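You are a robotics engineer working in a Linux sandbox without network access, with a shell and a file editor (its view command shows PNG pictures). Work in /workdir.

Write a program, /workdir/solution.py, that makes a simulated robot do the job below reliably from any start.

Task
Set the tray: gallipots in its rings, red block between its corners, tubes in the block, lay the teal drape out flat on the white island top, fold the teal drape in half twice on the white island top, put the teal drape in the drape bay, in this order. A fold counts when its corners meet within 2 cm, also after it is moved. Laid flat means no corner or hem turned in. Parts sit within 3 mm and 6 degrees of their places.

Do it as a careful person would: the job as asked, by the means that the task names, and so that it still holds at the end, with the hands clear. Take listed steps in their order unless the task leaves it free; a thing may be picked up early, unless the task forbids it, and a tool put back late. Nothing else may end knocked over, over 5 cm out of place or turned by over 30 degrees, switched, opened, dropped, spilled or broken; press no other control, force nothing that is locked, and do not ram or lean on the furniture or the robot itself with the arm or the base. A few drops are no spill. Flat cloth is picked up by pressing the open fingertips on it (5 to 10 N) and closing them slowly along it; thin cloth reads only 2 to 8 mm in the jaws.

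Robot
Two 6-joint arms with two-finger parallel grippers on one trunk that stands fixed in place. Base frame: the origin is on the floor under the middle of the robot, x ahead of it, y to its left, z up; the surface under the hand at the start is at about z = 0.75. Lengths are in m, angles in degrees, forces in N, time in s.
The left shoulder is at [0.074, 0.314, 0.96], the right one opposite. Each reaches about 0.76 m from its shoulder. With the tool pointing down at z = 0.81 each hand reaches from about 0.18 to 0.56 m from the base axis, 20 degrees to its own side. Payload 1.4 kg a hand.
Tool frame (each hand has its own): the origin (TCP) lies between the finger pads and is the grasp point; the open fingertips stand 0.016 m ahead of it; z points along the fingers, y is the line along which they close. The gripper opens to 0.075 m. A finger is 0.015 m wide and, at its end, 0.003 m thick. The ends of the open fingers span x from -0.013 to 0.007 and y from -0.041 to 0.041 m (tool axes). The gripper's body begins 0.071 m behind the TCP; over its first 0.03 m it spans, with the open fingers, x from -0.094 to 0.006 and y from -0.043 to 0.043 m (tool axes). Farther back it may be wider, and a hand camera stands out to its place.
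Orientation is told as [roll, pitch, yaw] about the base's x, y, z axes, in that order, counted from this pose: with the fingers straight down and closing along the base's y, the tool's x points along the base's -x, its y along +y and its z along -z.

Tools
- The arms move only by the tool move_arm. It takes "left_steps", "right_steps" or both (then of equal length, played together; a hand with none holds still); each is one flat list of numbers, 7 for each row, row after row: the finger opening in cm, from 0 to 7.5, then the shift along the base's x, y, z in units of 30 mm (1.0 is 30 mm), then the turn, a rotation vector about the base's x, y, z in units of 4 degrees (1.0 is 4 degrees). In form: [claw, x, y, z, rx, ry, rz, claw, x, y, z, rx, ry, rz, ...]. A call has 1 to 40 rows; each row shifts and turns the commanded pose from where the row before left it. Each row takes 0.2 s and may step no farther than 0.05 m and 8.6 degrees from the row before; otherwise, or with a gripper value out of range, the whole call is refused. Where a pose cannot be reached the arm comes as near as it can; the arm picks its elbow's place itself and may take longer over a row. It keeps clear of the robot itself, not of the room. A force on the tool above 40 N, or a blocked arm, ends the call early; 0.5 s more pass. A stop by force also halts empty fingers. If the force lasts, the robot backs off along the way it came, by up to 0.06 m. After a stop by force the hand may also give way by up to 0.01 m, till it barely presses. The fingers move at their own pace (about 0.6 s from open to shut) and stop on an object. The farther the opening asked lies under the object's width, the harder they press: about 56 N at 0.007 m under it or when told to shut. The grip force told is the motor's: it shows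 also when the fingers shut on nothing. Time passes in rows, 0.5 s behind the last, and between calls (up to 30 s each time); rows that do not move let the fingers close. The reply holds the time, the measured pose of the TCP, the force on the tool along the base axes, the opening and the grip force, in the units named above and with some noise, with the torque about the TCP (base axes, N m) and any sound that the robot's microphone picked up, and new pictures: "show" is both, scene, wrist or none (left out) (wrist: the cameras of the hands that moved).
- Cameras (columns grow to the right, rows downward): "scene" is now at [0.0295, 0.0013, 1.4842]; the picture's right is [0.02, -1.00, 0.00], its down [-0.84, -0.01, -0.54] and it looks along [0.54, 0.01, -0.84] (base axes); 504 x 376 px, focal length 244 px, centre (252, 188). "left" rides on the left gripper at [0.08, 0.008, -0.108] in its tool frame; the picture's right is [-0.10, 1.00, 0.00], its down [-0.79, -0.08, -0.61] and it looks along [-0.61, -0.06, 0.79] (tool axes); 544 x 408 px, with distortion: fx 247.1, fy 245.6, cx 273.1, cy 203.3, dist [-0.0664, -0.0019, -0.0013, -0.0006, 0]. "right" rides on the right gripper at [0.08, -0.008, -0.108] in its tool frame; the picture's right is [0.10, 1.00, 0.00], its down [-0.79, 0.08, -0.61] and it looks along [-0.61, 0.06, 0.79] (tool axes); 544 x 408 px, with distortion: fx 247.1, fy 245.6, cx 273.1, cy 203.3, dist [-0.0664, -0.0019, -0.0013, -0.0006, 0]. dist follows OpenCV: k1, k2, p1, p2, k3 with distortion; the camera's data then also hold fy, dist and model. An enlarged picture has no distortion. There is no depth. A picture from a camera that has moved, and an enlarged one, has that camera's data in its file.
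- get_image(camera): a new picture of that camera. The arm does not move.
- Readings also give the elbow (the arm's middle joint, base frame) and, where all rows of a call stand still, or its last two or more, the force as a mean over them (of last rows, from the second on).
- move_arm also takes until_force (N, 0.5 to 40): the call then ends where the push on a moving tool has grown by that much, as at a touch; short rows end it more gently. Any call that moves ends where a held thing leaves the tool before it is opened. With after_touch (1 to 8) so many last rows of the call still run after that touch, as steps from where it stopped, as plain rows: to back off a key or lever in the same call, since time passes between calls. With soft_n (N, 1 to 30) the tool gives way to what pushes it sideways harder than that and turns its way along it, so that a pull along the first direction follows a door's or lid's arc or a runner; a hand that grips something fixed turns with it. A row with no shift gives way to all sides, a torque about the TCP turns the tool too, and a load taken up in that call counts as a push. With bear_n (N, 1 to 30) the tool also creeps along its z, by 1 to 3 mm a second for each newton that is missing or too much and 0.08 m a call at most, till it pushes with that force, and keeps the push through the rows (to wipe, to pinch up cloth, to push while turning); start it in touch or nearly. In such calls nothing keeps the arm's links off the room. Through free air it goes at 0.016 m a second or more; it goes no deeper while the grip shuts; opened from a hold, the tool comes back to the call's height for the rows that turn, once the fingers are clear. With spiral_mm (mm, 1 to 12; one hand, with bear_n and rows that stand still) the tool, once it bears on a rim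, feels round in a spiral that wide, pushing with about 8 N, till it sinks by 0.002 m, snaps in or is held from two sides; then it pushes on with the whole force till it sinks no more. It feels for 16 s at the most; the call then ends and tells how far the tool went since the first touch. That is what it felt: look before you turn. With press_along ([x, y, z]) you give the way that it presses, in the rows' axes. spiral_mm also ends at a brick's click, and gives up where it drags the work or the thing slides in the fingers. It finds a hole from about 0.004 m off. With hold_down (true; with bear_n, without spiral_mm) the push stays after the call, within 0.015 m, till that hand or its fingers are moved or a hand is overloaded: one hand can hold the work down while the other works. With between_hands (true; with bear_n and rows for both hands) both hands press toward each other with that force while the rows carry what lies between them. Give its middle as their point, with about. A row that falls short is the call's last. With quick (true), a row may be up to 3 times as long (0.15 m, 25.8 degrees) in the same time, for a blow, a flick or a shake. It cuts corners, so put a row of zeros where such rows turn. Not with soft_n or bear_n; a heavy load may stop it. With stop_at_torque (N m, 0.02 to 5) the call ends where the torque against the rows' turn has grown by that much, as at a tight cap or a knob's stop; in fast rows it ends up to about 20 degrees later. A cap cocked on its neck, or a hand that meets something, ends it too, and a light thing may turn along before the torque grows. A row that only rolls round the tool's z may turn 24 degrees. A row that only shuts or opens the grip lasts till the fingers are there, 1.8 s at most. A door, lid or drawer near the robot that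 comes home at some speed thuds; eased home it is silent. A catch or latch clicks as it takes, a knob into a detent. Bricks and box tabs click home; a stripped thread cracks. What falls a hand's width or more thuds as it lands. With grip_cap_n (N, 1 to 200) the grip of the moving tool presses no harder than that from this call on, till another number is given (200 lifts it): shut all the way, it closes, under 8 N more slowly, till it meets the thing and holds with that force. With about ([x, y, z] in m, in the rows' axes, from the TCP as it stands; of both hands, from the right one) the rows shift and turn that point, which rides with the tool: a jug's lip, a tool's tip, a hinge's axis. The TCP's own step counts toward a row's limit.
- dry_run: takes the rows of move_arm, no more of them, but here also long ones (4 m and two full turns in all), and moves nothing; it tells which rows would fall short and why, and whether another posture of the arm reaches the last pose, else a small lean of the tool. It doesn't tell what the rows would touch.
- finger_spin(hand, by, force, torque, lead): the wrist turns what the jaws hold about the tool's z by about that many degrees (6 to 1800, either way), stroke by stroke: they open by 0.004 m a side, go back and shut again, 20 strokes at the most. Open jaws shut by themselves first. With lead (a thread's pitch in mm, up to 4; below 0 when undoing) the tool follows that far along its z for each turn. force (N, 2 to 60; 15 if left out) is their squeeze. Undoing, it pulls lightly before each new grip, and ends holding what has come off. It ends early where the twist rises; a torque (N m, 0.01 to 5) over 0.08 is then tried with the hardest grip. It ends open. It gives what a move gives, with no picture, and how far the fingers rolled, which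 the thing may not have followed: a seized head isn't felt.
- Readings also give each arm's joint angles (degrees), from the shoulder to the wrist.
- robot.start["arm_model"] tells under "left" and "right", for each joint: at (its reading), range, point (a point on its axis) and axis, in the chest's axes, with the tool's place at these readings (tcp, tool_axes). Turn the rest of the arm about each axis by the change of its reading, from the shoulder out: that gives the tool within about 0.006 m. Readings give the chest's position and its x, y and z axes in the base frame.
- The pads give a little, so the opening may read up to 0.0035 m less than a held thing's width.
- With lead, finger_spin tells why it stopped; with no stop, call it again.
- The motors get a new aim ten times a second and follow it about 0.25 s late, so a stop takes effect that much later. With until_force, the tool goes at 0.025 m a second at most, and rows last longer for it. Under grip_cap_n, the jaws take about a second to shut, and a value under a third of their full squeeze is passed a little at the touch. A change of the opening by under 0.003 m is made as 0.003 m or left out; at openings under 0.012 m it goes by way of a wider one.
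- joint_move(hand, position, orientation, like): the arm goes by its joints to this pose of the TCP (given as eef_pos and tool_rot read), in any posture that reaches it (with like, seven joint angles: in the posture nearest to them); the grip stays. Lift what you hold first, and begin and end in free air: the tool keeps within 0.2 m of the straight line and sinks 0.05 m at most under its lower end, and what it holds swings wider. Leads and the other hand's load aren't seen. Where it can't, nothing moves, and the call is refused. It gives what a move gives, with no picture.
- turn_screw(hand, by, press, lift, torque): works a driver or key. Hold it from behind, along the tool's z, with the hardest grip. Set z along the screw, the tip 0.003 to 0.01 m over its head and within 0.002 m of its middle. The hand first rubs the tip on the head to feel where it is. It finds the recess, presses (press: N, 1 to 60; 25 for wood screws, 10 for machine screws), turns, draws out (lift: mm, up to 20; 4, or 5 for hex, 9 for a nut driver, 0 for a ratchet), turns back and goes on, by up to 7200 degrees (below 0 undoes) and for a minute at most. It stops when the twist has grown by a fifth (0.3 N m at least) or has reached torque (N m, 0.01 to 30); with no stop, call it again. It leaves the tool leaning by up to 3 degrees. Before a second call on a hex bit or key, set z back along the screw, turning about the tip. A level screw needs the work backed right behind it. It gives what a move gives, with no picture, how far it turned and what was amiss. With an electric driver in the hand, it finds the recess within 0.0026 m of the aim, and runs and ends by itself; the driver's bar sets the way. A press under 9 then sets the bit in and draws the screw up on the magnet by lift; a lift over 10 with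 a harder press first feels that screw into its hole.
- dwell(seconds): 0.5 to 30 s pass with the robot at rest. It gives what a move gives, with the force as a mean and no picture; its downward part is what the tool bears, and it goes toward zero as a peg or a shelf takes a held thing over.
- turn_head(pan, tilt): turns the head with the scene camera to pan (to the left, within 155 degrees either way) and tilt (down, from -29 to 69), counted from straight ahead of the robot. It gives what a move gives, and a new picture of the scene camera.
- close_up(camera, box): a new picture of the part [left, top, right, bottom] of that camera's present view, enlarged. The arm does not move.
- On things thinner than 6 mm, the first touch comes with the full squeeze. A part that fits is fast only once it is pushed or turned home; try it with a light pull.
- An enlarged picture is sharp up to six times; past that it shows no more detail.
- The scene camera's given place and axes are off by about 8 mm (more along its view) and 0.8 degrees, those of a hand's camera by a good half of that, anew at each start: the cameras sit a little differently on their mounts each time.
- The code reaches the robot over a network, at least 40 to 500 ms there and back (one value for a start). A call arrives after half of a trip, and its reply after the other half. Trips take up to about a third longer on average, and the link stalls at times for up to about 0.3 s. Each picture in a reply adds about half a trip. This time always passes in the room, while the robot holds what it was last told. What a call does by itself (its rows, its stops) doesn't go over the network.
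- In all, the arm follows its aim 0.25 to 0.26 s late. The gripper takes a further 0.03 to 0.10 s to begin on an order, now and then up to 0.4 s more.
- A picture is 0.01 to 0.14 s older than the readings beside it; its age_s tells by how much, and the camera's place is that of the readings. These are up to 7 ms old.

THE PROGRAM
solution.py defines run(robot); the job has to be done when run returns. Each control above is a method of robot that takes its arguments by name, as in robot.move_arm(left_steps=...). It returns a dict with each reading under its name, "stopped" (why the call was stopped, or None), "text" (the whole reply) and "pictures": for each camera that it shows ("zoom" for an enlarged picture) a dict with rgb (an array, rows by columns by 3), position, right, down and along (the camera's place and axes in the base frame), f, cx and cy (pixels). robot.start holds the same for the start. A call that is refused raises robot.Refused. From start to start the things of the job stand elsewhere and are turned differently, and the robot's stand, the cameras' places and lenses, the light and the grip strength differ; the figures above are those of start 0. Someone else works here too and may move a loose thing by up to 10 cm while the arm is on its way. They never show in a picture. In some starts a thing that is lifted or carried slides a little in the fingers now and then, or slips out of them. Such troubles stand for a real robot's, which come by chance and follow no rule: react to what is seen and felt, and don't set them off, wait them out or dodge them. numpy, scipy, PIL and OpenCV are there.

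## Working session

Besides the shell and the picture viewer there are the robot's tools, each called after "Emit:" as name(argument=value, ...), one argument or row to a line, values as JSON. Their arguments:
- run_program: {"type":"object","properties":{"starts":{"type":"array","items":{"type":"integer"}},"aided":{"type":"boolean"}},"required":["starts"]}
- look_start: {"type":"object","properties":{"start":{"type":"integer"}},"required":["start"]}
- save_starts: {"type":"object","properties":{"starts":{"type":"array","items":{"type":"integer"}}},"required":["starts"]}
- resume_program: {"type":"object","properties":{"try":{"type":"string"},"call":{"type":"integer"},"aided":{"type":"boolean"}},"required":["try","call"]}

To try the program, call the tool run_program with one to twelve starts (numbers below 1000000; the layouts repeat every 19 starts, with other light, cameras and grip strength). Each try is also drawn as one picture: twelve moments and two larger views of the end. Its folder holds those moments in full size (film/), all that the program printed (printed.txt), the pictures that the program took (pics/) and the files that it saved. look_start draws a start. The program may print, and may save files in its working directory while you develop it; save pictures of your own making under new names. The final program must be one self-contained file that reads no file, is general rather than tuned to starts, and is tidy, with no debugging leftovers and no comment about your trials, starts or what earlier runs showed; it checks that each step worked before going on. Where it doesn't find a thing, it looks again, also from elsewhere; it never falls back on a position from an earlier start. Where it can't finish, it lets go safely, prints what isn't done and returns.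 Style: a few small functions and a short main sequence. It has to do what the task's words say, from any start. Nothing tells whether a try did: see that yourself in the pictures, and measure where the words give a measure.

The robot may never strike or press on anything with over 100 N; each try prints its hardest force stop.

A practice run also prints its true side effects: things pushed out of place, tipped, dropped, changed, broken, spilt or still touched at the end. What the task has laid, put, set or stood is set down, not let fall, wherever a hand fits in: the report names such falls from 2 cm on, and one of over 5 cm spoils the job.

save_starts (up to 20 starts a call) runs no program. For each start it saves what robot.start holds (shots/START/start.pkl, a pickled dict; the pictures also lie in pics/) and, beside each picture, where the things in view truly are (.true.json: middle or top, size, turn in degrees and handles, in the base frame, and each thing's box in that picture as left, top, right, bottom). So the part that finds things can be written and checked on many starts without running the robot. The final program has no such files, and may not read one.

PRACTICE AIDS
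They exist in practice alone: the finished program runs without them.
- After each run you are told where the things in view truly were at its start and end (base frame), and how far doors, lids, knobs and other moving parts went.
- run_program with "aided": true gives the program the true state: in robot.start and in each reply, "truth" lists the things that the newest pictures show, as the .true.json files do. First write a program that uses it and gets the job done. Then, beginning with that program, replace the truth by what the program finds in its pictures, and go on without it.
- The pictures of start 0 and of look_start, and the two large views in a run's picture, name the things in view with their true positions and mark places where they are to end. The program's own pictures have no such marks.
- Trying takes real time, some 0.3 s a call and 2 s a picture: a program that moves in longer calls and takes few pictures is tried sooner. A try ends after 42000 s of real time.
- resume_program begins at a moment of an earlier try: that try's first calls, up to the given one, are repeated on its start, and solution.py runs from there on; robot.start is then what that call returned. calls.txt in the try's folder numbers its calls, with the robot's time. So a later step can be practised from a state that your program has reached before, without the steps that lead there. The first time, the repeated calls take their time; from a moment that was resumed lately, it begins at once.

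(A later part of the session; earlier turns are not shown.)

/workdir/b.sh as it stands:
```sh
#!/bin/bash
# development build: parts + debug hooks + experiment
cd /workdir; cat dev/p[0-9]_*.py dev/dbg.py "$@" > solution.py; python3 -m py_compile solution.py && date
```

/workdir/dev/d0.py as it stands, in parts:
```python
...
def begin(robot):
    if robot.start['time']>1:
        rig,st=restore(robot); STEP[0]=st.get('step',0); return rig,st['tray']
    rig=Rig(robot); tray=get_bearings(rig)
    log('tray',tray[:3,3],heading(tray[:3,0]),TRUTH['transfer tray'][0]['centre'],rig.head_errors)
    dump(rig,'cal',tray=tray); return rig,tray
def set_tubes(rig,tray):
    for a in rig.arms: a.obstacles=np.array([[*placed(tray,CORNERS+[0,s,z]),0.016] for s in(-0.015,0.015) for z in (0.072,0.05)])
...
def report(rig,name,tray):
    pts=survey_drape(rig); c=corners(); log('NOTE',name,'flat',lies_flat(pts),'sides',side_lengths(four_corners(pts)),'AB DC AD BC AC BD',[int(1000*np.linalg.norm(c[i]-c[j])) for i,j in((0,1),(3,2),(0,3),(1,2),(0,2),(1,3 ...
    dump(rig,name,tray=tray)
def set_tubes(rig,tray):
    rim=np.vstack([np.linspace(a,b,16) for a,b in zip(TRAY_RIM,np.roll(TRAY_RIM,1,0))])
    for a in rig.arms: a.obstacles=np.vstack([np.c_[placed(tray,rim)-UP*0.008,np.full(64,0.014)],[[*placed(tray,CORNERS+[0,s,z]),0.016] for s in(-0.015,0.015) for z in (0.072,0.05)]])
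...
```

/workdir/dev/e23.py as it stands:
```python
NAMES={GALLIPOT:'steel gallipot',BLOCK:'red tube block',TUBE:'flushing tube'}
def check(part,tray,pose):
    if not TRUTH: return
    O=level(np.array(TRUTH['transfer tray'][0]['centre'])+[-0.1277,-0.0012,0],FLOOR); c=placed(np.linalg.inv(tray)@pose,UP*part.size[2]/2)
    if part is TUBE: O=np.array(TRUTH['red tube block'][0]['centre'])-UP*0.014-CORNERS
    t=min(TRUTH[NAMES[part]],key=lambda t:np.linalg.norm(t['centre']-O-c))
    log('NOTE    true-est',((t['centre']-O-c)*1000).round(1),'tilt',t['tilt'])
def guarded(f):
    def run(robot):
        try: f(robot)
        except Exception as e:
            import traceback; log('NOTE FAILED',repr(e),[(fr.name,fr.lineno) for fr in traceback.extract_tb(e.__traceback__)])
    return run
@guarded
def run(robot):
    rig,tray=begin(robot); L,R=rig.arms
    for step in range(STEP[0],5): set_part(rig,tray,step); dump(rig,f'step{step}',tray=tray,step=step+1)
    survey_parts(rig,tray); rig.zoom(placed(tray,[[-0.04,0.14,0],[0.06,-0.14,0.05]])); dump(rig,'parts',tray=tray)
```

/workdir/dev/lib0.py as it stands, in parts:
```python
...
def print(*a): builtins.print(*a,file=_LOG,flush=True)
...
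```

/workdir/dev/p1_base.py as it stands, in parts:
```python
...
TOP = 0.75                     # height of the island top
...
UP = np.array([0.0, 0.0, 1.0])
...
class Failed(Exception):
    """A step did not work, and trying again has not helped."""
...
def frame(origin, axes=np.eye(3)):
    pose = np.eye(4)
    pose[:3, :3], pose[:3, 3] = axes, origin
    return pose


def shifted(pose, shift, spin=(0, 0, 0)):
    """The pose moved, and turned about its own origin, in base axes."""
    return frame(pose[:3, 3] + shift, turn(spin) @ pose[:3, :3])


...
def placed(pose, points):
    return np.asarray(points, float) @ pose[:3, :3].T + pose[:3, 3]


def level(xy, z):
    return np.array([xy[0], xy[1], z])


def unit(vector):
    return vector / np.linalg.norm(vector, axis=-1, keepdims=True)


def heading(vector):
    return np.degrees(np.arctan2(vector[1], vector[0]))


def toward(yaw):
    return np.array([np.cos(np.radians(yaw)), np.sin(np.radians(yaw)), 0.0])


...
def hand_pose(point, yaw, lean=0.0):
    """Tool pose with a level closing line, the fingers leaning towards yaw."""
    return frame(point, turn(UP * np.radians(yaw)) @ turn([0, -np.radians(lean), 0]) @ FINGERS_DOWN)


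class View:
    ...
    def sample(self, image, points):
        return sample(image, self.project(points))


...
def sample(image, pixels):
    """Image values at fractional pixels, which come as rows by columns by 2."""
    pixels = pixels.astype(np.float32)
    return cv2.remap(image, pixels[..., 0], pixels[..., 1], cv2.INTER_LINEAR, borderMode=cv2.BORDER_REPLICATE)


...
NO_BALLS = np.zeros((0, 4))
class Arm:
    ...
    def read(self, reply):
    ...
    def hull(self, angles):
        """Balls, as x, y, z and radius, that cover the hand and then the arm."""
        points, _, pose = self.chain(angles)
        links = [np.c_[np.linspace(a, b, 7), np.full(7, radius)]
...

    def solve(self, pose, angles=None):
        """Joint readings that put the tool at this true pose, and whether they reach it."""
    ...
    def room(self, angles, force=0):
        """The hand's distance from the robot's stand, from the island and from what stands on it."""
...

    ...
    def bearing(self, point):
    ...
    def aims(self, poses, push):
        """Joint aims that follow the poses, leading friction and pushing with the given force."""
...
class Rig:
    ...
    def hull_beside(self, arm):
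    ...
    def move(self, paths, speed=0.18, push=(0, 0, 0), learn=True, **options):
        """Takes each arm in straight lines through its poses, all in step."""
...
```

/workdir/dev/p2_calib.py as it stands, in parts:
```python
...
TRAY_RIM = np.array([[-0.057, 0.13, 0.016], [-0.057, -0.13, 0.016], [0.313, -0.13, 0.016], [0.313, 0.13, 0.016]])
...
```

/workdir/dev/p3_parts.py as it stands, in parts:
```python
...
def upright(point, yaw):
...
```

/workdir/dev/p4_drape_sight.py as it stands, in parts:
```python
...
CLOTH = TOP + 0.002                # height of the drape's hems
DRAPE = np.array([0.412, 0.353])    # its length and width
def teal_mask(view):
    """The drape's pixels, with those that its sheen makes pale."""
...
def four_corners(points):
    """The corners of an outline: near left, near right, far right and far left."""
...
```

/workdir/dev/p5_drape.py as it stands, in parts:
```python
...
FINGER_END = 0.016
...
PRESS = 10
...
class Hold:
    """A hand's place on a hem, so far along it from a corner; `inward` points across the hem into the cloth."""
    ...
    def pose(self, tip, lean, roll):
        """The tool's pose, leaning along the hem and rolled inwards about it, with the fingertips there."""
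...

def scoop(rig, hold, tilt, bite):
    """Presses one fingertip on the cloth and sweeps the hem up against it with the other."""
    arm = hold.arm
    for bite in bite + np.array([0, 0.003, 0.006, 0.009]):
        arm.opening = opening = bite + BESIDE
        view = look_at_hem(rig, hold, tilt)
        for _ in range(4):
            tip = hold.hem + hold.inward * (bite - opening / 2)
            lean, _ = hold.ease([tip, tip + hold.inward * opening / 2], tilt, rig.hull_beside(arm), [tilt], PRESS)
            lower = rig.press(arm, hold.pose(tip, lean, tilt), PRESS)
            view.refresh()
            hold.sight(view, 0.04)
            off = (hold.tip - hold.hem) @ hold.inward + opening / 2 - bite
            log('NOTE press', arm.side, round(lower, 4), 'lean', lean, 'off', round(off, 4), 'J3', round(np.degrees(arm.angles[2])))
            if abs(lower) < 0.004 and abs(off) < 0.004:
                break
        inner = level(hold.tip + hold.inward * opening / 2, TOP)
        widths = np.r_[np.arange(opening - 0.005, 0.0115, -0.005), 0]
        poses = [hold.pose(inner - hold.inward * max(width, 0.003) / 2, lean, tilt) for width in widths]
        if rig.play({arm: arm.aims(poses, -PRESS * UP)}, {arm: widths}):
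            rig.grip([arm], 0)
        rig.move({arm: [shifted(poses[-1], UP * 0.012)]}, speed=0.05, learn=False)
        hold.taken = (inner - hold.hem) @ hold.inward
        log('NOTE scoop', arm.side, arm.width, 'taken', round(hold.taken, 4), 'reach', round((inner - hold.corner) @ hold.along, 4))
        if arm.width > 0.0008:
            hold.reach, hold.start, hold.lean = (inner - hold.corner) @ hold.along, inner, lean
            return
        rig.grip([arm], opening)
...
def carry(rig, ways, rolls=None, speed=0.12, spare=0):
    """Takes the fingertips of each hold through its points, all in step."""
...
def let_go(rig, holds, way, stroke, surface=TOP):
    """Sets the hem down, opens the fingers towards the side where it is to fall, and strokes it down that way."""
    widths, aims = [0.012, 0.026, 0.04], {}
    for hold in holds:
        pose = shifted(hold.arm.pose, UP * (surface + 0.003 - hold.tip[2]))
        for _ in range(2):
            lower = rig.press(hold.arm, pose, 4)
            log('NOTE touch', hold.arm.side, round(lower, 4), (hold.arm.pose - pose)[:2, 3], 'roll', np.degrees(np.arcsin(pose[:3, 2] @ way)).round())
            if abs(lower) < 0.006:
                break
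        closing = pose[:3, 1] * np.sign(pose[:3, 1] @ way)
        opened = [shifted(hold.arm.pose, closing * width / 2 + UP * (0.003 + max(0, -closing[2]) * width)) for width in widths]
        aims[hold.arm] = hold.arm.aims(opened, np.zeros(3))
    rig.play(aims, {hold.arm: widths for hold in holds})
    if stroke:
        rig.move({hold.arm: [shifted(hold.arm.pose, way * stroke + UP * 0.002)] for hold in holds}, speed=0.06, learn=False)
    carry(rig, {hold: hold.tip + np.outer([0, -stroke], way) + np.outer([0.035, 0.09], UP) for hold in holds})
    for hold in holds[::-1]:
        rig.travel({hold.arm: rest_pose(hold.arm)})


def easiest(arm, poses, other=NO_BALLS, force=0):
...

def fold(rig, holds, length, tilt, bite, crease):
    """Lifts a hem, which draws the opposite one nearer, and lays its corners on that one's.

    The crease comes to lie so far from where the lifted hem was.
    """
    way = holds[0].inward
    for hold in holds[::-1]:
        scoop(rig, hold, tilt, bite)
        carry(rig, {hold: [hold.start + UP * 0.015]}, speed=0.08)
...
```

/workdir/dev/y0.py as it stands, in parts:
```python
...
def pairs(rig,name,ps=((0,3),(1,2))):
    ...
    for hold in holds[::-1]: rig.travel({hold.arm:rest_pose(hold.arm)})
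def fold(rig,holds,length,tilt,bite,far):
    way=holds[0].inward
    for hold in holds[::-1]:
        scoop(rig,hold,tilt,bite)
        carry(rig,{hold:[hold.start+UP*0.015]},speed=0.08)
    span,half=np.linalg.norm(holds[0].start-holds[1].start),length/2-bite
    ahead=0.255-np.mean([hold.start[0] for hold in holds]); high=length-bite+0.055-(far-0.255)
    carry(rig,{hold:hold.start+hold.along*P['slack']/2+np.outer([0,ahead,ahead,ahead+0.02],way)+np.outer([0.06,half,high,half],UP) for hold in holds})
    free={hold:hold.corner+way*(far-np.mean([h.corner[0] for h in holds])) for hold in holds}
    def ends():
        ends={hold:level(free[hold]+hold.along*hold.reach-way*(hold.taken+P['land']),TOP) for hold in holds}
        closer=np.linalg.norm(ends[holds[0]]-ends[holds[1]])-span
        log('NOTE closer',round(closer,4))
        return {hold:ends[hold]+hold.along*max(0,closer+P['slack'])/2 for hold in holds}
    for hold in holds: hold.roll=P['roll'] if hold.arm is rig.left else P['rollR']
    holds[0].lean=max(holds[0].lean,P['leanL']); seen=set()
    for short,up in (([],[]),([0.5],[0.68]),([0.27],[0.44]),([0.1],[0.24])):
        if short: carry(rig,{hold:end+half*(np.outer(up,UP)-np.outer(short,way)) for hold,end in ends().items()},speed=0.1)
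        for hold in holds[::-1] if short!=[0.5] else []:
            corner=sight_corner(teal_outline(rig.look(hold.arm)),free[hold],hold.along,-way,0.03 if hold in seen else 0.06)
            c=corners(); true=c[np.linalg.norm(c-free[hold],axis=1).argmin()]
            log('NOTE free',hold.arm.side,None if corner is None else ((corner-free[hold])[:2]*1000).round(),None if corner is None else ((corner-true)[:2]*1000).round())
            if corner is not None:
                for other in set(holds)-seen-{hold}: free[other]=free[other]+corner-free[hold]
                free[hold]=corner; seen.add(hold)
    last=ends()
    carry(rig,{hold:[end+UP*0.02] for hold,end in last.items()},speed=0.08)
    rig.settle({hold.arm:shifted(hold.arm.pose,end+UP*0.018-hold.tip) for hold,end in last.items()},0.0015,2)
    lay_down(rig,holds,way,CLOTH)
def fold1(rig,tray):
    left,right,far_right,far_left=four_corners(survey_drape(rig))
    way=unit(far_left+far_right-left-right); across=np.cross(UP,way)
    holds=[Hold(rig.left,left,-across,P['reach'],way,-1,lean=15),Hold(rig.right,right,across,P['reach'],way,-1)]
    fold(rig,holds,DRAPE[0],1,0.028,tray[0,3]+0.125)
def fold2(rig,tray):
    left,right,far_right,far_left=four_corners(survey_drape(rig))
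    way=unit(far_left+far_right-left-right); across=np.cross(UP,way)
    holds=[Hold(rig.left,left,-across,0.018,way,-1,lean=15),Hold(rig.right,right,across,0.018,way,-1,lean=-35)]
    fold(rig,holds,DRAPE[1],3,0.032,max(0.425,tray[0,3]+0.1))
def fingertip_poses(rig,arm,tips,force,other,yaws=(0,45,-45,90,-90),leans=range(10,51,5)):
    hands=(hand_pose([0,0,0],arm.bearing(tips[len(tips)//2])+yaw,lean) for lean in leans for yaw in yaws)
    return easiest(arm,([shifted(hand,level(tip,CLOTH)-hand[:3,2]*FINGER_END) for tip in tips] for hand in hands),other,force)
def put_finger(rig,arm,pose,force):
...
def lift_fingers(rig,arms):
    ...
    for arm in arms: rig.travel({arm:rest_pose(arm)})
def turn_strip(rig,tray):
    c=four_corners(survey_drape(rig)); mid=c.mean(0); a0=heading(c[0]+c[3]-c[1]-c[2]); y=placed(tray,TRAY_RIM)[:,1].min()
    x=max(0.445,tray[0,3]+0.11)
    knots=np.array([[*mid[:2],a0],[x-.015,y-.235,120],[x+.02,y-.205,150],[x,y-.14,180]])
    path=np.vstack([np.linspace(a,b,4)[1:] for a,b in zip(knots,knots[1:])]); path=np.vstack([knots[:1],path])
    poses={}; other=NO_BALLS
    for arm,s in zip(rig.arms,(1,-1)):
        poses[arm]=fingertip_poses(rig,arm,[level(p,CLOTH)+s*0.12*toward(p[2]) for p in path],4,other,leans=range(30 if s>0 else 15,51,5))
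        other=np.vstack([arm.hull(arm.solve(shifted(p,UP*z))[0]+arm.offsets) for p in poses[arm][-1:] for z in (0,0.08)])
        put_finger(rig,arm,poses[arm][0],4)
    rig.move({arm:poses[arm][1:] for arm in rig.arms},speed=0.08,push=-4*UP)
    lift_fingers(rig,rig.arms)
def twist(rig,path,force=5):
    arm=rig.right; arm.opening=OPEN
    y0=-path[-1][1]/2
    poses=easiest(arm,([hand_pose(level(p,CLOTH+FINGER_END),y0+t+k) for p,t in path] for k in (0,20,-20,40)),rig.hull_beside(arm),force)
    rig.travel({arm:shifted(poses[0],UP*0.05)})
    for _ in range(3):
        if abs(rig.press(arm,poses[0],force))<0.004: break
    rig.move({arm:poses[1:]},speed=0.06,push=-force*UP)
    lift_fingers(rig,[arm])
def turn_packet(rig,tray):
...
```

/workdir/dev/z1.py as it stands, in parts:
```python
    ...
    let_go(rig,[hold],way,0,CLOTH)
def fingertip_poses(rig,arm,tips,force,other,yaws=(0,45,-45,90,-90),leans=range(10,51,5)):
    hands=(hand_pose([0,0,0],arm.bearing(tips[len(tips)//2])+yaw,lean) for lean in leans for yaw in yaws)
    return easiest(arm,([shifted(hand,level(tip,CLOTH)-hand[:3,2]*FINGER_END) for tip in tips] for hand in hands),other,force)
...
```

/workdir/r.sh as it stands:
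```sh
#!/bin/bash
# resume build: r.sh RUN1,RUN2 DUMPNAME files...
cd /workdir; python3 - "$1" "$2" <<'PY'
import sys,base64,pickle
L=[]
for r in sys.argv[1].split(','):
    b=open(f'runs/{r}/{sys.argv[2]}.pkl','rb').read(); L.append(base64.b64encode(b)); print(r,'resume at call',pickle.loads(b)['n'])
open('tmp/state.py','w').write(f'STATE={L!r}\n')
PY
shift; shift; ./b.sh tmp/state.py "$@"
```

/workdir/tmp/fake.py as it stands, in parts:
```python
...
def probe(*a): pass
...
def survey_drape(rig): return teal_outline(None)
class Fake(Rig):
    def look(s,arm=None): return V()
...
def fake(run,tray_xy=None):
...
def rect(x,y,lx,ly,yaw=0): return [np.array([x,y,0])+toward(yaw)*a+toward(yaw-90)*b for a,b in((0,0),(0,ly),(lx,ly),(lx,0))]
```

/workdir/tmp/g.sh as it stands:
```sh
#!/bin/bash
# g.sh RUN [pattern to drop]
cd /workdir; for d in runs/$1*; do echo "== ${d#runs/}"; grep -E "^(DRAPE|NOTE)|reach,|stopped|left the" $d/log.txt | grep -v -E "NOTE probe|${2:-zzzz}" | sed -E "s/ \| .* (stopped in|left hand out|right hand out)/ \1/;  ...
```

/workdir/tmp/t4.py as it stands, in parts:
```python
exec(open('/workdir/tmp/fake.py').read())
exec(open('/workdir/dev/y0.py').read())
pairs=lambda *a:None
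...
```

```bash
cd /workdir && cat tmp/t4.py && python3 - <<'E'
import re
s=open('dev/p5_drape.py').read()
s=s.replace('def scoop(rig, hold, tilt, bite):','def scoop(rig, hold, tilt, bite, force=PRESS):')
s=s.replace('rig.hull_beside(arm), [tilt], PRESS)','rig.hull_beside(arm), [tilt], force)')
s=s.replace('hold.pose(tip, lean, tilt), PRESS)','hold.pose(tip, lean, tilt), force)')
s=s.replace('arm.aims(poses, -PRESS * UP)','arm.aims(poses, -force * UP)')
s=s[:s.index('def fold(rig, holds, length')].rstrip()+'\n'
open('dev/p5_drape.py','w').write(s)
y=open('dev/y0.py').read()
y=y.replace('''def fold(rig,holds,length,tilt,bite,far):
    way=holds[0].inward
    for hold in holds[::-1]:
        scoop(rig,hold,tilt,bite)
        carry(rig,{hold:[hold.start+UP*0.015]},speed=0.08)
''','''def fold(rig,holds,length,bite,far):
    way=holds[0].inward
''')
y=y.replace('''    fold(rig,holds,DRAPE[0],1,0.028,tray[0,3]+0.125)''','''    for hold in holds[::-1]:
        scoop(rig,hold,1,0.028)
        carry(rig,{hold:[hold.start+UP*0.015]},speed=0.08)
    fold(rig,holds,DRAPE[0],0.028,tray[0,3]+0.125)''')
a=y.index('def fold2'); b=y.index('def fingertip_poses')
y=y[:a]+'''def both_layers(rig,hold):
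    carry(rig,{hold:[hold.start+UP*0.05+hold.inward*0.025]},[12],speed=0.06)
    view=rig.look(hold.arm)
    spots=np.array([[hold.corner+hold.inward*a+hold.along*b for a in (0.006,0.012,0.018) for b in (0.006,0.012,0.018)]])
    left=view.sample(teal_mask(view).astype(np.float32),spots).mean()
    log('NOTE layers left',round(float(left),2),'view',view.n); corners()
    return left<0.4
def put_back(rig,hold):
    carry(rig,{hold:[hold.start+UP*0.02]},speed=0.06)
    let_go(rig,[hold],-hold.inward,0.01,CLOTH)
def fold2(rig,tray):
    for attempt in range(4):
        left,right,far_right,far_left=four_corners(survey_drape(rig))
        way=unit(far_left+far_right-left-right); across=np.cross(UP,way)
        L,R=holds=[Hold(rig.left,left,-across,0.018,way,-1,lean=20),Hold(rig.right,right,across,0.022,way,-1)]
        scoop(rig,R,5.5,0.034+0.004*attempt,20)
        if both_layers(rig,R): break
        put_back(rig,R); pairs(rig,'put back')
    else: raise Failed('layers')
    R.lean=-25; carry(rig,{R:[R.start+UP*0.015]},speed=0.06)
    scoop(rig,L,5.5,0.032,14); carry(rig,{L:[L.start+UP*0.015]},speed=0.08); probe(rig,'held')
    R.lean=0; L.lean=30
    fold(rig,holds,DRAPE[1],0.032,max(0.425,tray[0,3]+0.1))
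'''+y[b:]
a=y.index('def turn_strip'); b=y.index('def twist')
y=y[:a]+'''def turn_strip(rig,tray):
    c=four_corners(survey_drape(rig)); mid=c.mean(0); a0=heading(c[0]+c[3]-c[1]-c[2])-90; y=placed(tray,TRAY_RIM)[:,1].min()
    x=0.462
    knots=np.array([[*mid[:2],a0],[x-.03,y-.235,-30],[x,y-.215,-60],[x,y-.165,-93]])
    path=np.vstack([np.linspace(a,b,4)[1:] for a,b in zip(knots,knots[1:])]); path=np.vstack([knots[:1],path])
    poses={}; other=NO_BALLS
    for arm,spot,lean in zip(rig.arms,([-0.07,0.05,0],[0.06,-0.12,0]),(30,10)):
        poses[arm]=fingertip_poses(rig,arm,[placed(upright(level(p,CLOTH),p[2]),spot) for p in path],4,other,leans=range(lean,51,5))
        other=np.vstack([arm.hull(arm.solve(shifted(p,UP*z))[0]+arm.offsets) for p in poses[arm][-1:] for z in (0,0.08)])
        put_finger(rig,arm,poses[arm][0],4)
    rig.move({arm:poses[arm][1:] for arm in rig.arms},speed=0.08,push=-4*UP)
    lift_fingers(rig,rig.arms[::-1])
'''+y[b:]
open('dev/y1.py','w').write(y)
E
cat > tmp/t6.py <<'E'
exec(open('/workdir/tmp/fake.py').read())
exec(open('/workdir/dev/y1.py').read())
def corners(rig=None): return np.array([level(p,CLOTH) for p in CL[0]])
def both_layers(rig,hold):
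    carry(rig,{hold:[hold.start+UP*0.05+hold.inward*0.025]},[12],speed=0.06); return True
def attempt(name,f,*a):
    t=time.time()
    try: f(*a); print('  ',name,'ok %.1fs'%(time.time()-t))
    except Failed as e:
        import traceback; print('  ',name,'FAILED',e,[fr.name for fr in traceback.extract_tb(e.__traceback__)][1:])
def log(*a):
    if a[0] in('NOTE touch','NOTE press'): print('     ',a[0][5:],a[1],*a[3:])
for run,xy in (('036_start14',(.428,.08)),('036_start5',(.478,.13)),('036_start17',(.428,.23)),('036_start5',(.478,.23))):
    print(run,xy); y0=xy[1]-.13
    rig,tray=fake(run,xy); CL[0]=rect(xy[0]-.175,y0-.037,.205,.353); attempt('turn',turn_strip,rig,tray)
    rig,tray=fake(run,xy); CL[0]=rect(.28,y0-.06,.353,.205); attempt('fold2',fold2,rig,tray)
E
python3 tmp/t6.py
```

```text
exec(open('/workdir/tmp/fake.py').read())
exec(open('/workdir/dev/y0.py').read())
pairs=lambda *a:None
corners=lambda *a:np.zeros((4,3))
Fake.call=lambda s,*a,**k: None
Fake.zoom=lambda s,*a,**k: V()
_sc=sight_corner
def sight_corner(p,g,a,i,d): return g if sys._getframe(1).f_code.co_name=='fold' else _sc(p,g,a,i,d)
def attempt(name,f,*a):
    t=time.time()
    try: f(*a); print(' ',name,'ok %.0fs'%(time.time()-t))
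    except Failed as e:
        import traceback; print(' ',name,'FAILED',e,[fr.name for fr in traceback.extract_tb(e.__traceback__)])
def log(*a):
    if 'touch' in a[0]: print('     ',a[1],*a[4:])
    if 'press' in a[0]: print('      scoop',a[1],*a[3:5],*a[7:])
X=toward(0); Y=toward(90)
if __name__=='__main__':
  for run,xy in (('036_start14',(.428,.08)),('036_start5',(.478,.13)),('036_start17',(.428,.23)),('036_start5',(.478,.23))):
    print(run,xy)
    x0=max(.262,xy[0]-.202); y0=xy[1]-.167
    rig,tray=fake(run,xy); CL[0]=rect(x0,y0,.41,.353); attempt('fold1',fold1,rig,tray)
    CL[0]=rect(xy[0]-.21,y0,.21,.353); attempt('turn',turn_strip,rig,tray)
    CL[0]=rect(max(.268,xy[0]-.195),y0,.353,.207); attempt('fold2',fold2,rig,tray)
036_start14 (0.428, 0.08)
   turn FAILED a place is out of the left arm's reach ['turn_strip', 'fingertip_poses', 'easiest']
      press right lean 0 off -0.0001 J3 148
   clearance 0.026 press<scoop<fold2<attempt
   clearance 0.022 press<scoop<fold2<attempt
      press left lean 5 off -0.0 J3 58
   clearance 0.027 scoop<fold2<attempt
      touch left [-0.  0.] roll -10.0 lean 30.0 J3 51.0
      touch right [-0.  0.] roll -12.0 lean -5.0 J3 102.0
   fold2 ok 1.5s
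036_start5 (0.478, 0.13)
   turn ok 0.6s
      press right lean 0 off -0.0001 J3 149
      press left lean 20 off 0.0 J3 101
      touch left [0. 0.] roll -10.0 lean 30.0 J3 58.0
      touch right [-0. -0.] roll -12.0 lean -5.0 J3 95.0
   fold2 ok 1.3s
036_start17 (0.428, 0.23)
   turn ok 0.7s
      press right lean -15 off -0.0 J3 149
   clearance 0.027 press<scoop<fold2<attempt
   clearance 0.026 press<scoop<fold2<attempt
      press left lean 5 off -0.0 J3 109
   clearance 0.028 scoop<fold2<attempt
   clearance 0.029 scoop<fold2<attempt
      touch left [-0.  0.] roll -10.0 lean 30.0 J3 90.0
      touch right [-0. -0.] roll -12.0 lean -5.0 J3 100.0
   fold2 ok 2.1s
036_start5 (0.478, 0.23)
   turn ok 0.5s
      press right lean -10 off -0.0001 J3 147
      press left lean 20 off 0.0 J3 124
      touch left [-0.  0.] roll -10.0 lean 30.0 J3 81.0
      touch right [-0. -0.] roll -12.0 lean -5.0 J3 92.0
   fold2 ok 1.5s
```

```bash
cd /workdir && cat > tmp/t7.py <<'E'
exec(open('/workdir/tmp/fake.py').read())
rig,tray=fake('036_start17',(.428,.23)); R=rig.right; L=rig.left
print(np.degrees(R.limits).T.round(), np.degrees(R.offsets).round(1))
h=Hold(R,None,None,0,toward(0),-1)
for x in (.29,.31,.33):
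  for y in (-.143,-.293):
    for lean in (0,-15):
        p=h.pose(np.array([x,y,TOP]),lean,5.5); a,ok=R.solve(p)
        print(x,y,lean,np.degrees(a).round(),ok,[round(R.room(a,f),3) for f in (0,10,20)])
rig,tray=fake('036_start14',(.428,.08)); L=rig.left
for r in (.58,.6,.62,.64,.66):
    print(r,[ (lean,round(np.degrees(L.solve(p)[0][2])),round(L.room(L.solve(p)[0],4),3)) for lean in (30,35,40,45,50) for p in [hand_pose(level(L.points[0]+r*toward(-48),CLOTH),-48,lean)@frame([0,0,-FINGER_END])]])
E
python3 tmp/t7.py | sed 's/np.float64//g'
```

```text
[[-144.  -84.   27.  -84.    6. -114.]
 [ 169.  114.  171.   84.  174.  114.]] [ 0.9 -0.1  0.5 -2.8 -1.  -1.8]
0.29 -0.143 0 [ 27.  16. 143.  18.  94. 114.] False [(0.035), (0.027), (0.017)]
0.29 -0.143 -15 [ 17.  17. 149.   6.  78. 110.] True [(0.024), (0.024), (0.015)]
0.29 -0.293 0 [-11.  12. 149.  16.  90.  82.] True [(0.034), (0.025), (0.016)]
0.29 -0.293 -15 [-22.  20. 145.  18.  75.  70.] True [(0.024), (0.024), (0.022)]
0.31 -0.143 0 [ 25.  19. 139.  20.  93. 114.] False [(0.035), (0.035), (0.035)]
0.31 -0.143 -15 [ 15.  20. 145.   8.  78. 108.] True [(0.024), (0.024), (0.024)]
0.31 -0.293 0 [-10.  15. 145.  17.  90.  83.] True [(0.035), (0.035), (0.035)]
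0.31 -0.293 -15 [-20.  22. 140.  20.  75.  72.] True [(0.024), (0.024), (0.024)]
0.33 -0.143 0 [ 23.  22. 134.  21.  93. 114.] False [(0.035), (0.035), (0.035)]
0.33 -0.143 -15 [ 14.  23. 140.  11.  78. 107.] True [(0.024), (0.024), (0.024)]
0.33 -0.293 0 [ -9.  18. 140.  19.  90.  83.] True [(0.035), (0.035), (0.035)]
0.33 -0.293 -15 [-19.  25. 136.  21.  75.  73.] True [(0.024), (0.024), (0.024)]
0.58 [(30, 61, (0.02)), (35, 72, (0.011)), (40, 80, (0.003)), (45, 88, (-0.005)), (50, 94, (-0.012))]
0.6 [(30, 49, (0.018)), (35, 62, (0.006)), (40, 72, (-0.005)), (45, 80, (-0.016)), (50, 87, (-0.024))]
0.62 [(30, 29, (0.019)), (35, 50, (0.007)), (40, 62, (-0.004)), (45, 72, (-0.015)), (50, 79, (-0.026))]
0.64 [(30, 27, (-0.075)), (35, 31, (0.012)), (40, 50, (-0.0)), (45, 62, (-0.012)), (50, 71, (-0.021))]
0.66 [(30, 27, (-0.079)), (35, 27, (-0.084)), (40, 32, (0.01)), (45, 50, (0.001)), (50, 61, (-0.012))]
```

```bash
cd /workdir && python3 - <<'E'
y=open('dev/y1.py').read()
y=y.replace("[x-.03,y-.235,-30],[x,y-.215,-60],[x,y-.165,-93]","[x-.04,y-.232,-30],[x-.012,y-.21,-60],[x,y-.165,-93]")
y=y.replace("([-0.07,0.05,0],[0.06,-0.12,0])","([-0.078,0.03,0],[0.06,-0.125,0])")
y=y.replace("Hold(rig.right,right,across,0.022,way,-1)]\n        scoop","Hold(rig.right,right,across,0.022,way,1)]\n        scoop").replace("R.lean=-25;","R.lean=25;")
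open('dev/y1.py','w').write(y)
E
python3 tmp/t6.py
cat > dev/e25.py <<'E'
@guarded
def run(robot):
    rig,tray=begin(robot); set_tubes(rig,tray); four=((0,3),(1,3),(2,3))
    turn_strip(rig,tray); report(rig,'turned',tray); pairs(rig,'turned')
    fold2(rig,tray); report(rig,'fold2',tray); pairs(rig,'packet',four)
    turn_packet(rig,tray); report(rig,'twisted',tray); pairs(rig,'twisted',four)
E
python3 - <<'E'
s=open('/workdir/dev/e23.py').read()
a=s.index('def guarded'); b=s.index('@guarded')
open('/workdir/dev/d0.py','a').write(s[:b])
open('/workdir/dev/e23.py','w').write(s[b:])
E
./r.sh 045_start9,045_start4,045_start11,045_start0 fold1 dev/d0.py dev/y1.py dev/e25.py
```

```text
036_start14 (0.428, 0.08)
   turn FAILED a place is out of the left arm's reach ['turn_strip', 'fingertip_poses', 'easiest']
      press right lean 0 off -0.0001 J3 147
      press left lean 5 off -0.0 J3 58
      touch left [-0.  0.] roll -10.0 lean 30.0 J3 51.0
      touch right [-0. -0.] roll -12.0 lean -0.0 J3 102.0
   fold2 ok 1.4s
036_start5 (0.478, 0.13)
   turn ok 0.6s
      press right lean 0 off -0.0001 J3 143
      press left lean 20 off 0.0 J3 101
      touch left [0. 0.] roll -10.0 lean 30.0 J3 58.0
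      touch right [-0. -0.] roll -12.0 lean 0.0 J3 91.0
   fold2 ok 1.3s
036_start17 (0.428, 0.23)
   turn ok 0.7s
      press right lean 0 off -0.0 J3 129
      press left lean 5 off -0.0 J3 109
      touch left [-0.  0.] roll -10.0 lean 30.0 J3 90.0
      touch right [-0. -0.] roll -12.0 lean 0.0 J3 86.0
   fold2 ok 1.5s
036_start5 (0.478, 0.23)
   turn ok 0.6s
      press right lean 0 off -0.0 J3 129
      press left lean 20 off 0.0 J3 124
      touch left [-0.  0.] roll -10.0 lean 30.0 J3 81.0
      touch right [-0. -0.] roll -12.0 lean 0.0 J3 77.0
   fold2 ok 1.4s
045_start9 resume at call 100
045_start4 resume at call 100
045_start11 resume at call 113
045_start0 resume at call 123
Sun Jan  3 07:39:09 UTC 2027
```

```bash
cd /workdir && cat > tmp/t7.py <<'E'
exec(open('/workdir/tmp/fake.py').read())
rig,tray=fake('036_start14',(.428,.08)); L=rig.left; y=-.05; x=.462
knots=np.array([[.355,y-.213,0],[x-.04,y-.232,-30],[x-.012,y-.21,-60],[x,y-.165,-93]])
tips=[placed(upright(level(p,CLOTH),p[2]),[-0.078,0.03,0]) for p in knots]
for yaw in (0,-20,20):
  for lean in (30,35,40):
    hand=hand_pose([0,0,0],L.bearing(tips[2])+yaw,lean)
    print(yaw,lean,[(round(np.degrees(a[2])),ok,round(L.room(a,4),3)) for t in tips for a,ok in [L.solve(shifted(hand,t-hand[:3,2]*FINGER_END))]])
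E
python3 tmp/t7.py | sed 's/np.float64//g; s/np\.//g'
```

```text
0 30 [(62, True_, (-0.017)), (46, True_, (0.037)), (42, True_, (0.023)), (31, True_, (0.019))]
0 35 [(72, True_, (-0.021)), (60, True_, (0.026)), (57, True_, (0.011)), (50, True_, (0.01))]
0 40 [(80, True_, (-0.024)), (70, True_, (0.014)), (68, True_, (-0.002)), (63, True_, (0.001))]
-20 30 [(63, True_, (0.017)), (45, True_, (0.032)), (37, True_, (0.018)), (27, False_, (0.001))]
-20 35 [(74, True_, (0.015)), (59, True_, (0.02)), (53, True_, (0.006)), (41, True_, (0.023))]
-20 40 [(82, True_, (0.012)), (69, True_, (0.008)), (64, True_, (-0.006)), (55, True_, (0.014))]
20 30 [(53, True_, (-0.049)), (38, True_, (0.037)), (37, True_, (0.037)), (27, True_, (0.021))]
20 35 [(63, True_, (-0.054)), (53, True_, (0.026)), (53, True_, (0.026)), (49, True_, (0.01))]
20 40 [(71, True_, (-0.058)), (63, True_, (0.014)), (64, True_, (0.014)), (61, True_, (-0.002))]
```

```bash
cd /workdir && sed -i 's/yaws=(0,45,-45,90,-90),leans/yaws=(0,-22,22,-45,45,90,-90),leans/' dev/y1.py && python3 tmp/t6.py | grep -E "turn|clear" && ./r.sh 045_start9,045_start4,045_start11,045_start0 fold1 dev/d0.py dev/y1.py dev/e25.py
```

```text
   left J3 37 turn_strip<attempt
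   turn FAILED a place is out of the left arm's reach ['turn_strip', 'lift_fingers', 'move', 'aims']
   turn ok 0.6s
   turn ok 0.6s
   turn ok 0.6s
045_start9 resume at call 100
045_start4 resume at call 100
045_start11 resume at call 113
045_start0 resume at call 123
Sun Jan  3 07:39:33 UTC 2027
```

Emit:
resume_program(
  try="045_start9",
  call=100,
  aided=true,
)

```text
start 9: the program ran to its end; ended at 315 s after 87 calls; force stops 0; side effects: none; picture: runs/057_start9/film.png
truly, at the start (base frame, m): steel gallipot middle [0.295, 0.306, 0.765], turned -78.0 degrees; steel gallipot middle [0.361, 0.283, 0.765], turned -91.0 degrees; red tube block middle [0.435, 0.279, 0.764], turned -99.0 degrees; flushing tube middle [0.529, 0.255, 0.794], turned -75.0 degrees; flushing tube middle [0.571, 0.266, 0.794], turned -75.0 degrees; teal drape middle [0.462, -0.344, 0.756], its own corners [[0.314, -0.248, 0.751], [0.423, -0.584, 0.751], [0.583, -0.43, 0.751], [0.482, -0.108, 0.751]], 48% lying open; white island top top [0.475, -0.265, 0.75], turned -90.0 degrees; drape bay top [0.486, 0.08, 0.754], turned -90.0 degrees; transfer tray middle [0.428, 0.08, 0.76], turned -90.0 degrees; island labels drawer middle [0.36, 0.015, 0.617], slid to 0.0 (shut 0.0, open 0.361); white tube stand middle [0.55, 0.261, 0.763], turned -75.0 degrees
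truly, at the end (base frame, m): steel gallipot middle [0.295, 0.306, 0.765], turned -78.0 degrees; steel gallipot middle [0.361, 0.283, 0.765], turned -91.0 degrees; red tube block middle [0.435, 0.279, 0.764], turned -99.0 degrees; flushing tube middle [0.529, 0.255, 0.794], turned -75.0 degrees; flushing tube middle [0.571, 0.266, 0.794], turned -75.0 degrees; teal drape middle [0.39, -0.17, 0.756], its own corners [[0.338, -0.29, 0.754], [0.36, -0.289, 0.752], [0.355, -0.264, 0.773], [0.346, -0.288, 0.751]], 26% lying open; white island top top [0.475, -0.265, 0.75], turned -90.0 degrees; drape bay top [0.486, 0.08, 0.754], turned -90.0 degrees; island denuding drawer middle [0.36, -0.595, 0.617], slid to 0.0 (shut 0.0, open 0.361)
truly, parts that move: island labels drawer slides from 0 (shut) to 361 (open) mm: 0 at the start, 0 to 0 on the way, 0 at the end; island denuding drawer slides from 0 (shut) to 361 (open) mm: 0 at the start, 0 to 0 on the way, 0 at the end; island tissue drawer slides from 0 (shut) to 361 (open) mm: 0 at the start, 0 to 0 on the way, 0 at the end; island blocks drawer slides from 0 (shut) to 361 (open) mm: 0 at the start, 0 to 0 on the way, 0 at the end; island third cable flap turns from 0 (shut) to 95 (open) degrees: -0 at the start, -0 to -0 on the way, -0 at the end; island fourth cable flap turns from 0 (shut) to 95 (open) degrees: -0 at the start, -0 to -0 on the way, -0 at the end
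```

Emit:
resume_program(
  try="045_start0",
  call=123,
  aided=true,
)

```text
start 0: the program ran to its end; ended at 368 s after 91 calls; force stops 0; side effects: none; picture: runs/058_start0/film.png
truly, at the start (base frame, m): steel gallipot middle [0.287, 0.375, 0.765], turned -32.0 degrees; steel gallipot middle [0.36, 0.375, 0.765], turned -90.0 degrees; red tube block middle [0.425, 0.362, 0.764], turned -100.0 degrees; flushing tube middle [0.519, 0.37, 0.794], turned -107.0 degrees; flushing tube middle [0.561, 0.357, 0.794], turned -107.0 degrees; teal drape middle [0.434, -0.245, 0.756], its own corners [[0.354, -0.088, 0.751], [0.28, -0.433, 0.751], [0.496, -0.38, 0.751], [0.569, -0.05, 0.751]], 48% lying open; white island top top [0.475, -0.165, 0.75], turned -90.0 degrees; drape bay top [0.486, 0.18, 0.754], turned -90.0 degrees; transfer tray middle [0.428, 0.18, 0.76], turned -90.0 degrees; island labels drawer middle [0.36, 0.115, 0.617], slid to 0.0 (shut 0.0, open 0.361); white tube stand middle [0.54, 0.363, 0.763], turned -107.0 degrees
truly, at the end (base frame, m): steel gallipot middle [0.287, 0.375, 0.765], turned -32.0 degrees; steel gallipot middle [0.36, 0.375, 0.765], turned -90.0 degrees; red tube block middle [0.425, 0.362, 0.764], turned -100.0 degrees; flushing tube middle [0.519, 0.37, 0.794], turned -107.0 degrees; flushing tube middle [0.561, 0.357, 0.794], turned -107.0 degrees; teal drape middle [0.399, -0.071, 0.757], its own corners [[0.322, -0.175, 0.751], [0.327, -0.174, 0.753], [0.329, -0.152, 0.763], [0.334, -0.174, 0.751]], 26% lying open; white island top top [0.475, -0.165, 0.75], turned -90.0 degrees; drape bay top [0.486, 0.18, 0.754], turned -90.0 degrees; island denuding drawer middle [0.36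, -0.495, 0.617], slid to 0.0 (shut 0.0, open 0.361); yellow carry incubator lid middle [0.329, -0.905, 0.913], turned to -0.0 degrees (shut 0.0, open 95.0); yellow carry incubator middle [0.34, -0.905, 0.838], turned 90.0 degrees; white tube stand middle [0.54, 0.363, 0.763], turned -107.0 degrees
truly, parts that move: island labels drawer slides from 0 (shut) to 361 (open) mm: 0 at the start, 0 to 0 on the way, 0 at the end; island denuding drawer slides from 0 (shut) to 361 (open) mm: 0 at the start, 0 to 0 on the way, 0 at the end; island tissue drawer slides from 0 (shut) to 361 (open) mm: 0 at the start, 0 to 0 on the way, 0 at the end; island blocks drawer slides from 0 (shut) to 361 (open) mm: 0 at the start, 0 to 0 on the way, 0 at the end; island fourth cable flap turns from 0 (shut) to 95 (open) degrees: -0 at the start, -0 to -0 on the way, -0 at the end; island third cable flap turns from 0 (shut) to 95 (open) degrees: -0 at the start, -0 to -0 on the way, -0 at the end; yellow carry incubator lid turns from 0 (shut) to 95 (open) degrees: -0 at the start, -0 to -0 on the way, -0 at the end
```

```bash
cd /workdir && python3 - <<'E'
s=open('tmp/vm.py').read()
open('tmp/vm.py','w').write(s)
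E
python3 tmp/vm.py 5 0.62 057_9:z 058_0:z; for r in 057 058; do tmp/g.sh $r "press|clearance|^DRAPE|closer"; done
```

```text
== 057_start9
turned flat False sides .2042 .353 .1994 .3672 AB DC AD BC AC BD 344 355 11 21 348 351 
turned -7 -8 5 4 13 17 
scoop right .0032 taken .0284 reach .0233
layers left .0 view 136
scoop left .0023 taken .0281 reach .0136
free right 7. 2. 3. -8. 
free left None None
free right -3. 1. -0. -7. 
free left 30. 14. 4. 188. 
free right 0. 3. -0. -4. 
free left -2. 2. 2. 190. 
touch left -.0021 .0008 -.0008 roll -6.0 lean 31.0 J3 46.0
touch right .0016 .0003 .001 roll -12.0 lean -5.0 J3 96.0
down -3 -8 5 2 3 5 
fold2 flat False sides .2155 .1691 .2032 .157 AB DC AD BC AC BD 22 28 9 26 32 14 
packet -3 -8 3 8 12 1 -13 20 15 
twisted flat False sides .1699 .2053 .1696 .2122 AB DC AD BC AC BD 22 33 8 33 36 14 
twisted -8 -2 3 14 -1 1 9 24 22 
== 058_start0
turned flat False sides .2017 .3565 .199 .3573 AB DC AD BC AC BD 345 355 10 18 353 348 
turned -2 -10 3 8 3 16 
scoop right .0027 taken .028 reach .0214
layers left .0 view 159
scoop left .0023 taken .0325 reach .0188
free right 12. -15. 2. -13. 
free left 35. 4. 8. 163. 
free right -2. 0. 1. -1. 
free left None None
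free right 0. 1. 2. -1. 
free left None None
touch left .0033 -.0009 -.0007 roll -10.0 lean 40.0 J3 75.0
touch right .0058 -.0056 .0008 roll -12.0 lean -.0 J3 86.0
down -1 -12 1 4 2 19 
fold2 flat False sides .2119 .1769 .2038 .1484 AB DC AD BC AC BD 5 29 12 28 32 7 
packet -1 -12 0 -2 -7 2 -28 3 9 
twisted flat False sides .1778 .2085 .1497 .2177 AB DC AD BC AC BD 5 25 12 24 26 7 
twisted -12 -1 0 -7 0 2 -5 22 12 
```

View /workdir/tmp/m.png

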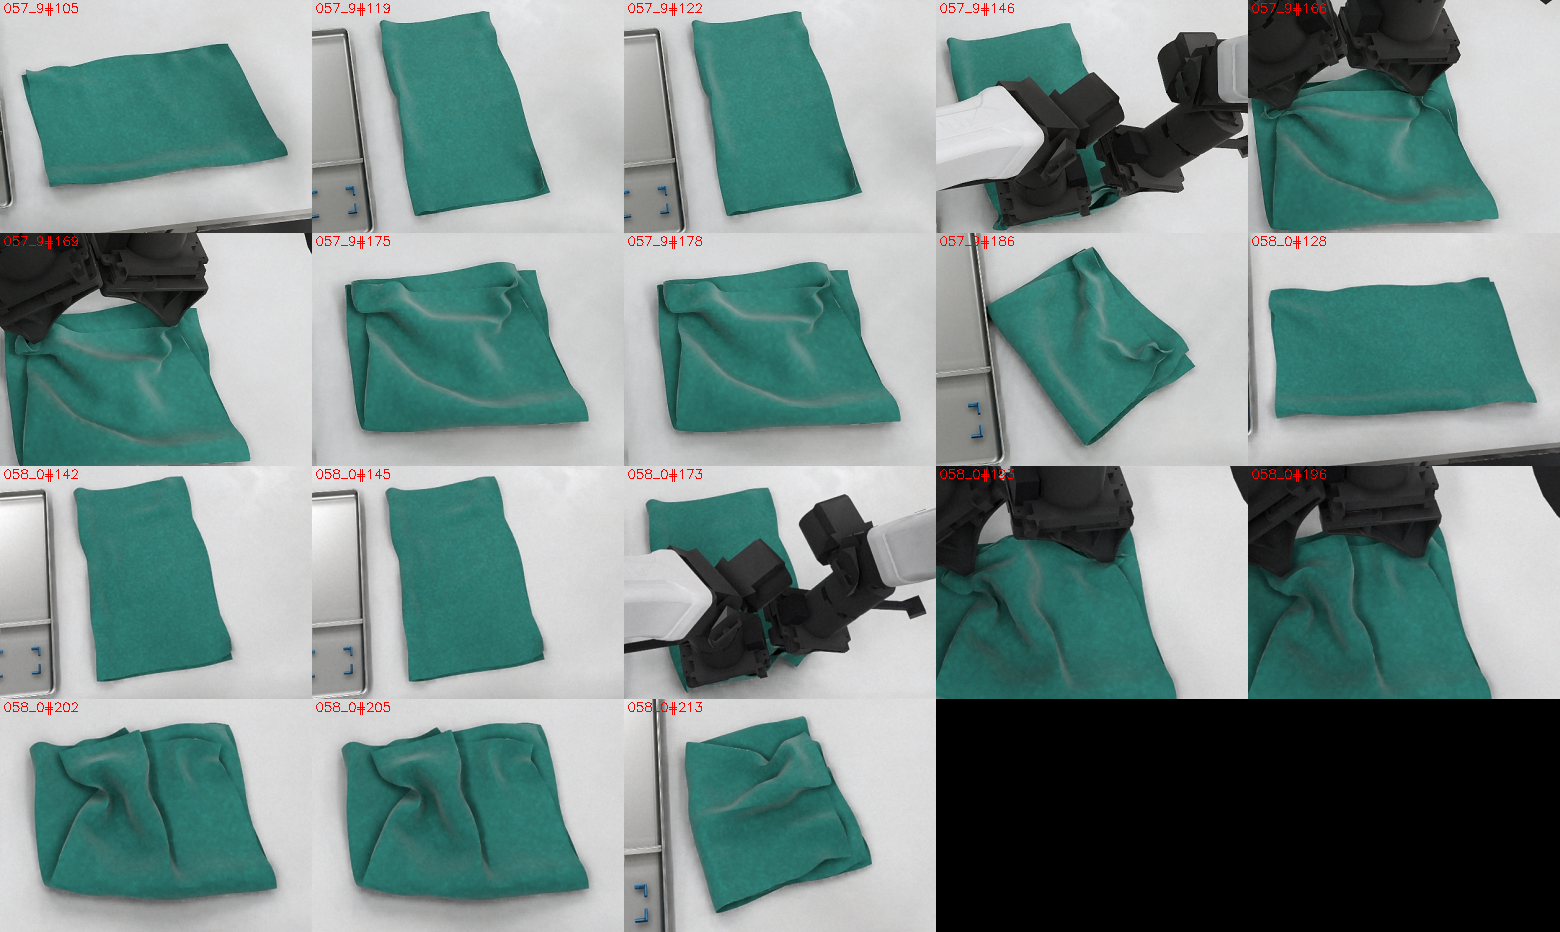

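```bash
cd /workdir && python3 tmp/vm.py 5 0.62 057_9:w 058_0:w;  tmp/g.sh 058 | grep DRAPE | tail -12
```

```text
DRAPE 447 -222 755 277 -203 918 277 -203 898 449 -210 751 .923 .29 
DRAPE 447 -222 755 382 -211 840 378 -214 821 449 -210 751 .849 .25 
DRAPE 447 -222 755 382 -211 840 378 -214 821 449 -210 751 .849 .25 
DRAPE 447 -222 755 404 -212 809 400 -215 790 449 -210 751 .82 .25 
DRAPE 447 -222 755 405 -212 809 401 -215 790 449 -210 751 .82 .25 
DRAPE 449 -226 752 415 -213 774 411 -215 755 450 -214 751 .791 .25 
DRAPE 449 -226 752 415 -213 774 411 -215 755 450 -214 751 .791 .25 
DRAPE 451 -226 753 448 -212 758 421 -212 762 452 -214 751 .788 .25 
DRAPE 450 -227 751 449 -222 753 423 -212 760 451 -215 751 .788 .25 
DRAPE 450 -227 751 449 -222 753 423 -212 760 451 -215 751 .788 .25 
DRAPE 322 -175 751 327 -174 753 329 -152 763 334 -174 751 .786 .26 
DRAPE 322 -175 751 327 -174 753 329 -152 763 334 -174 751 .786 .26 
```

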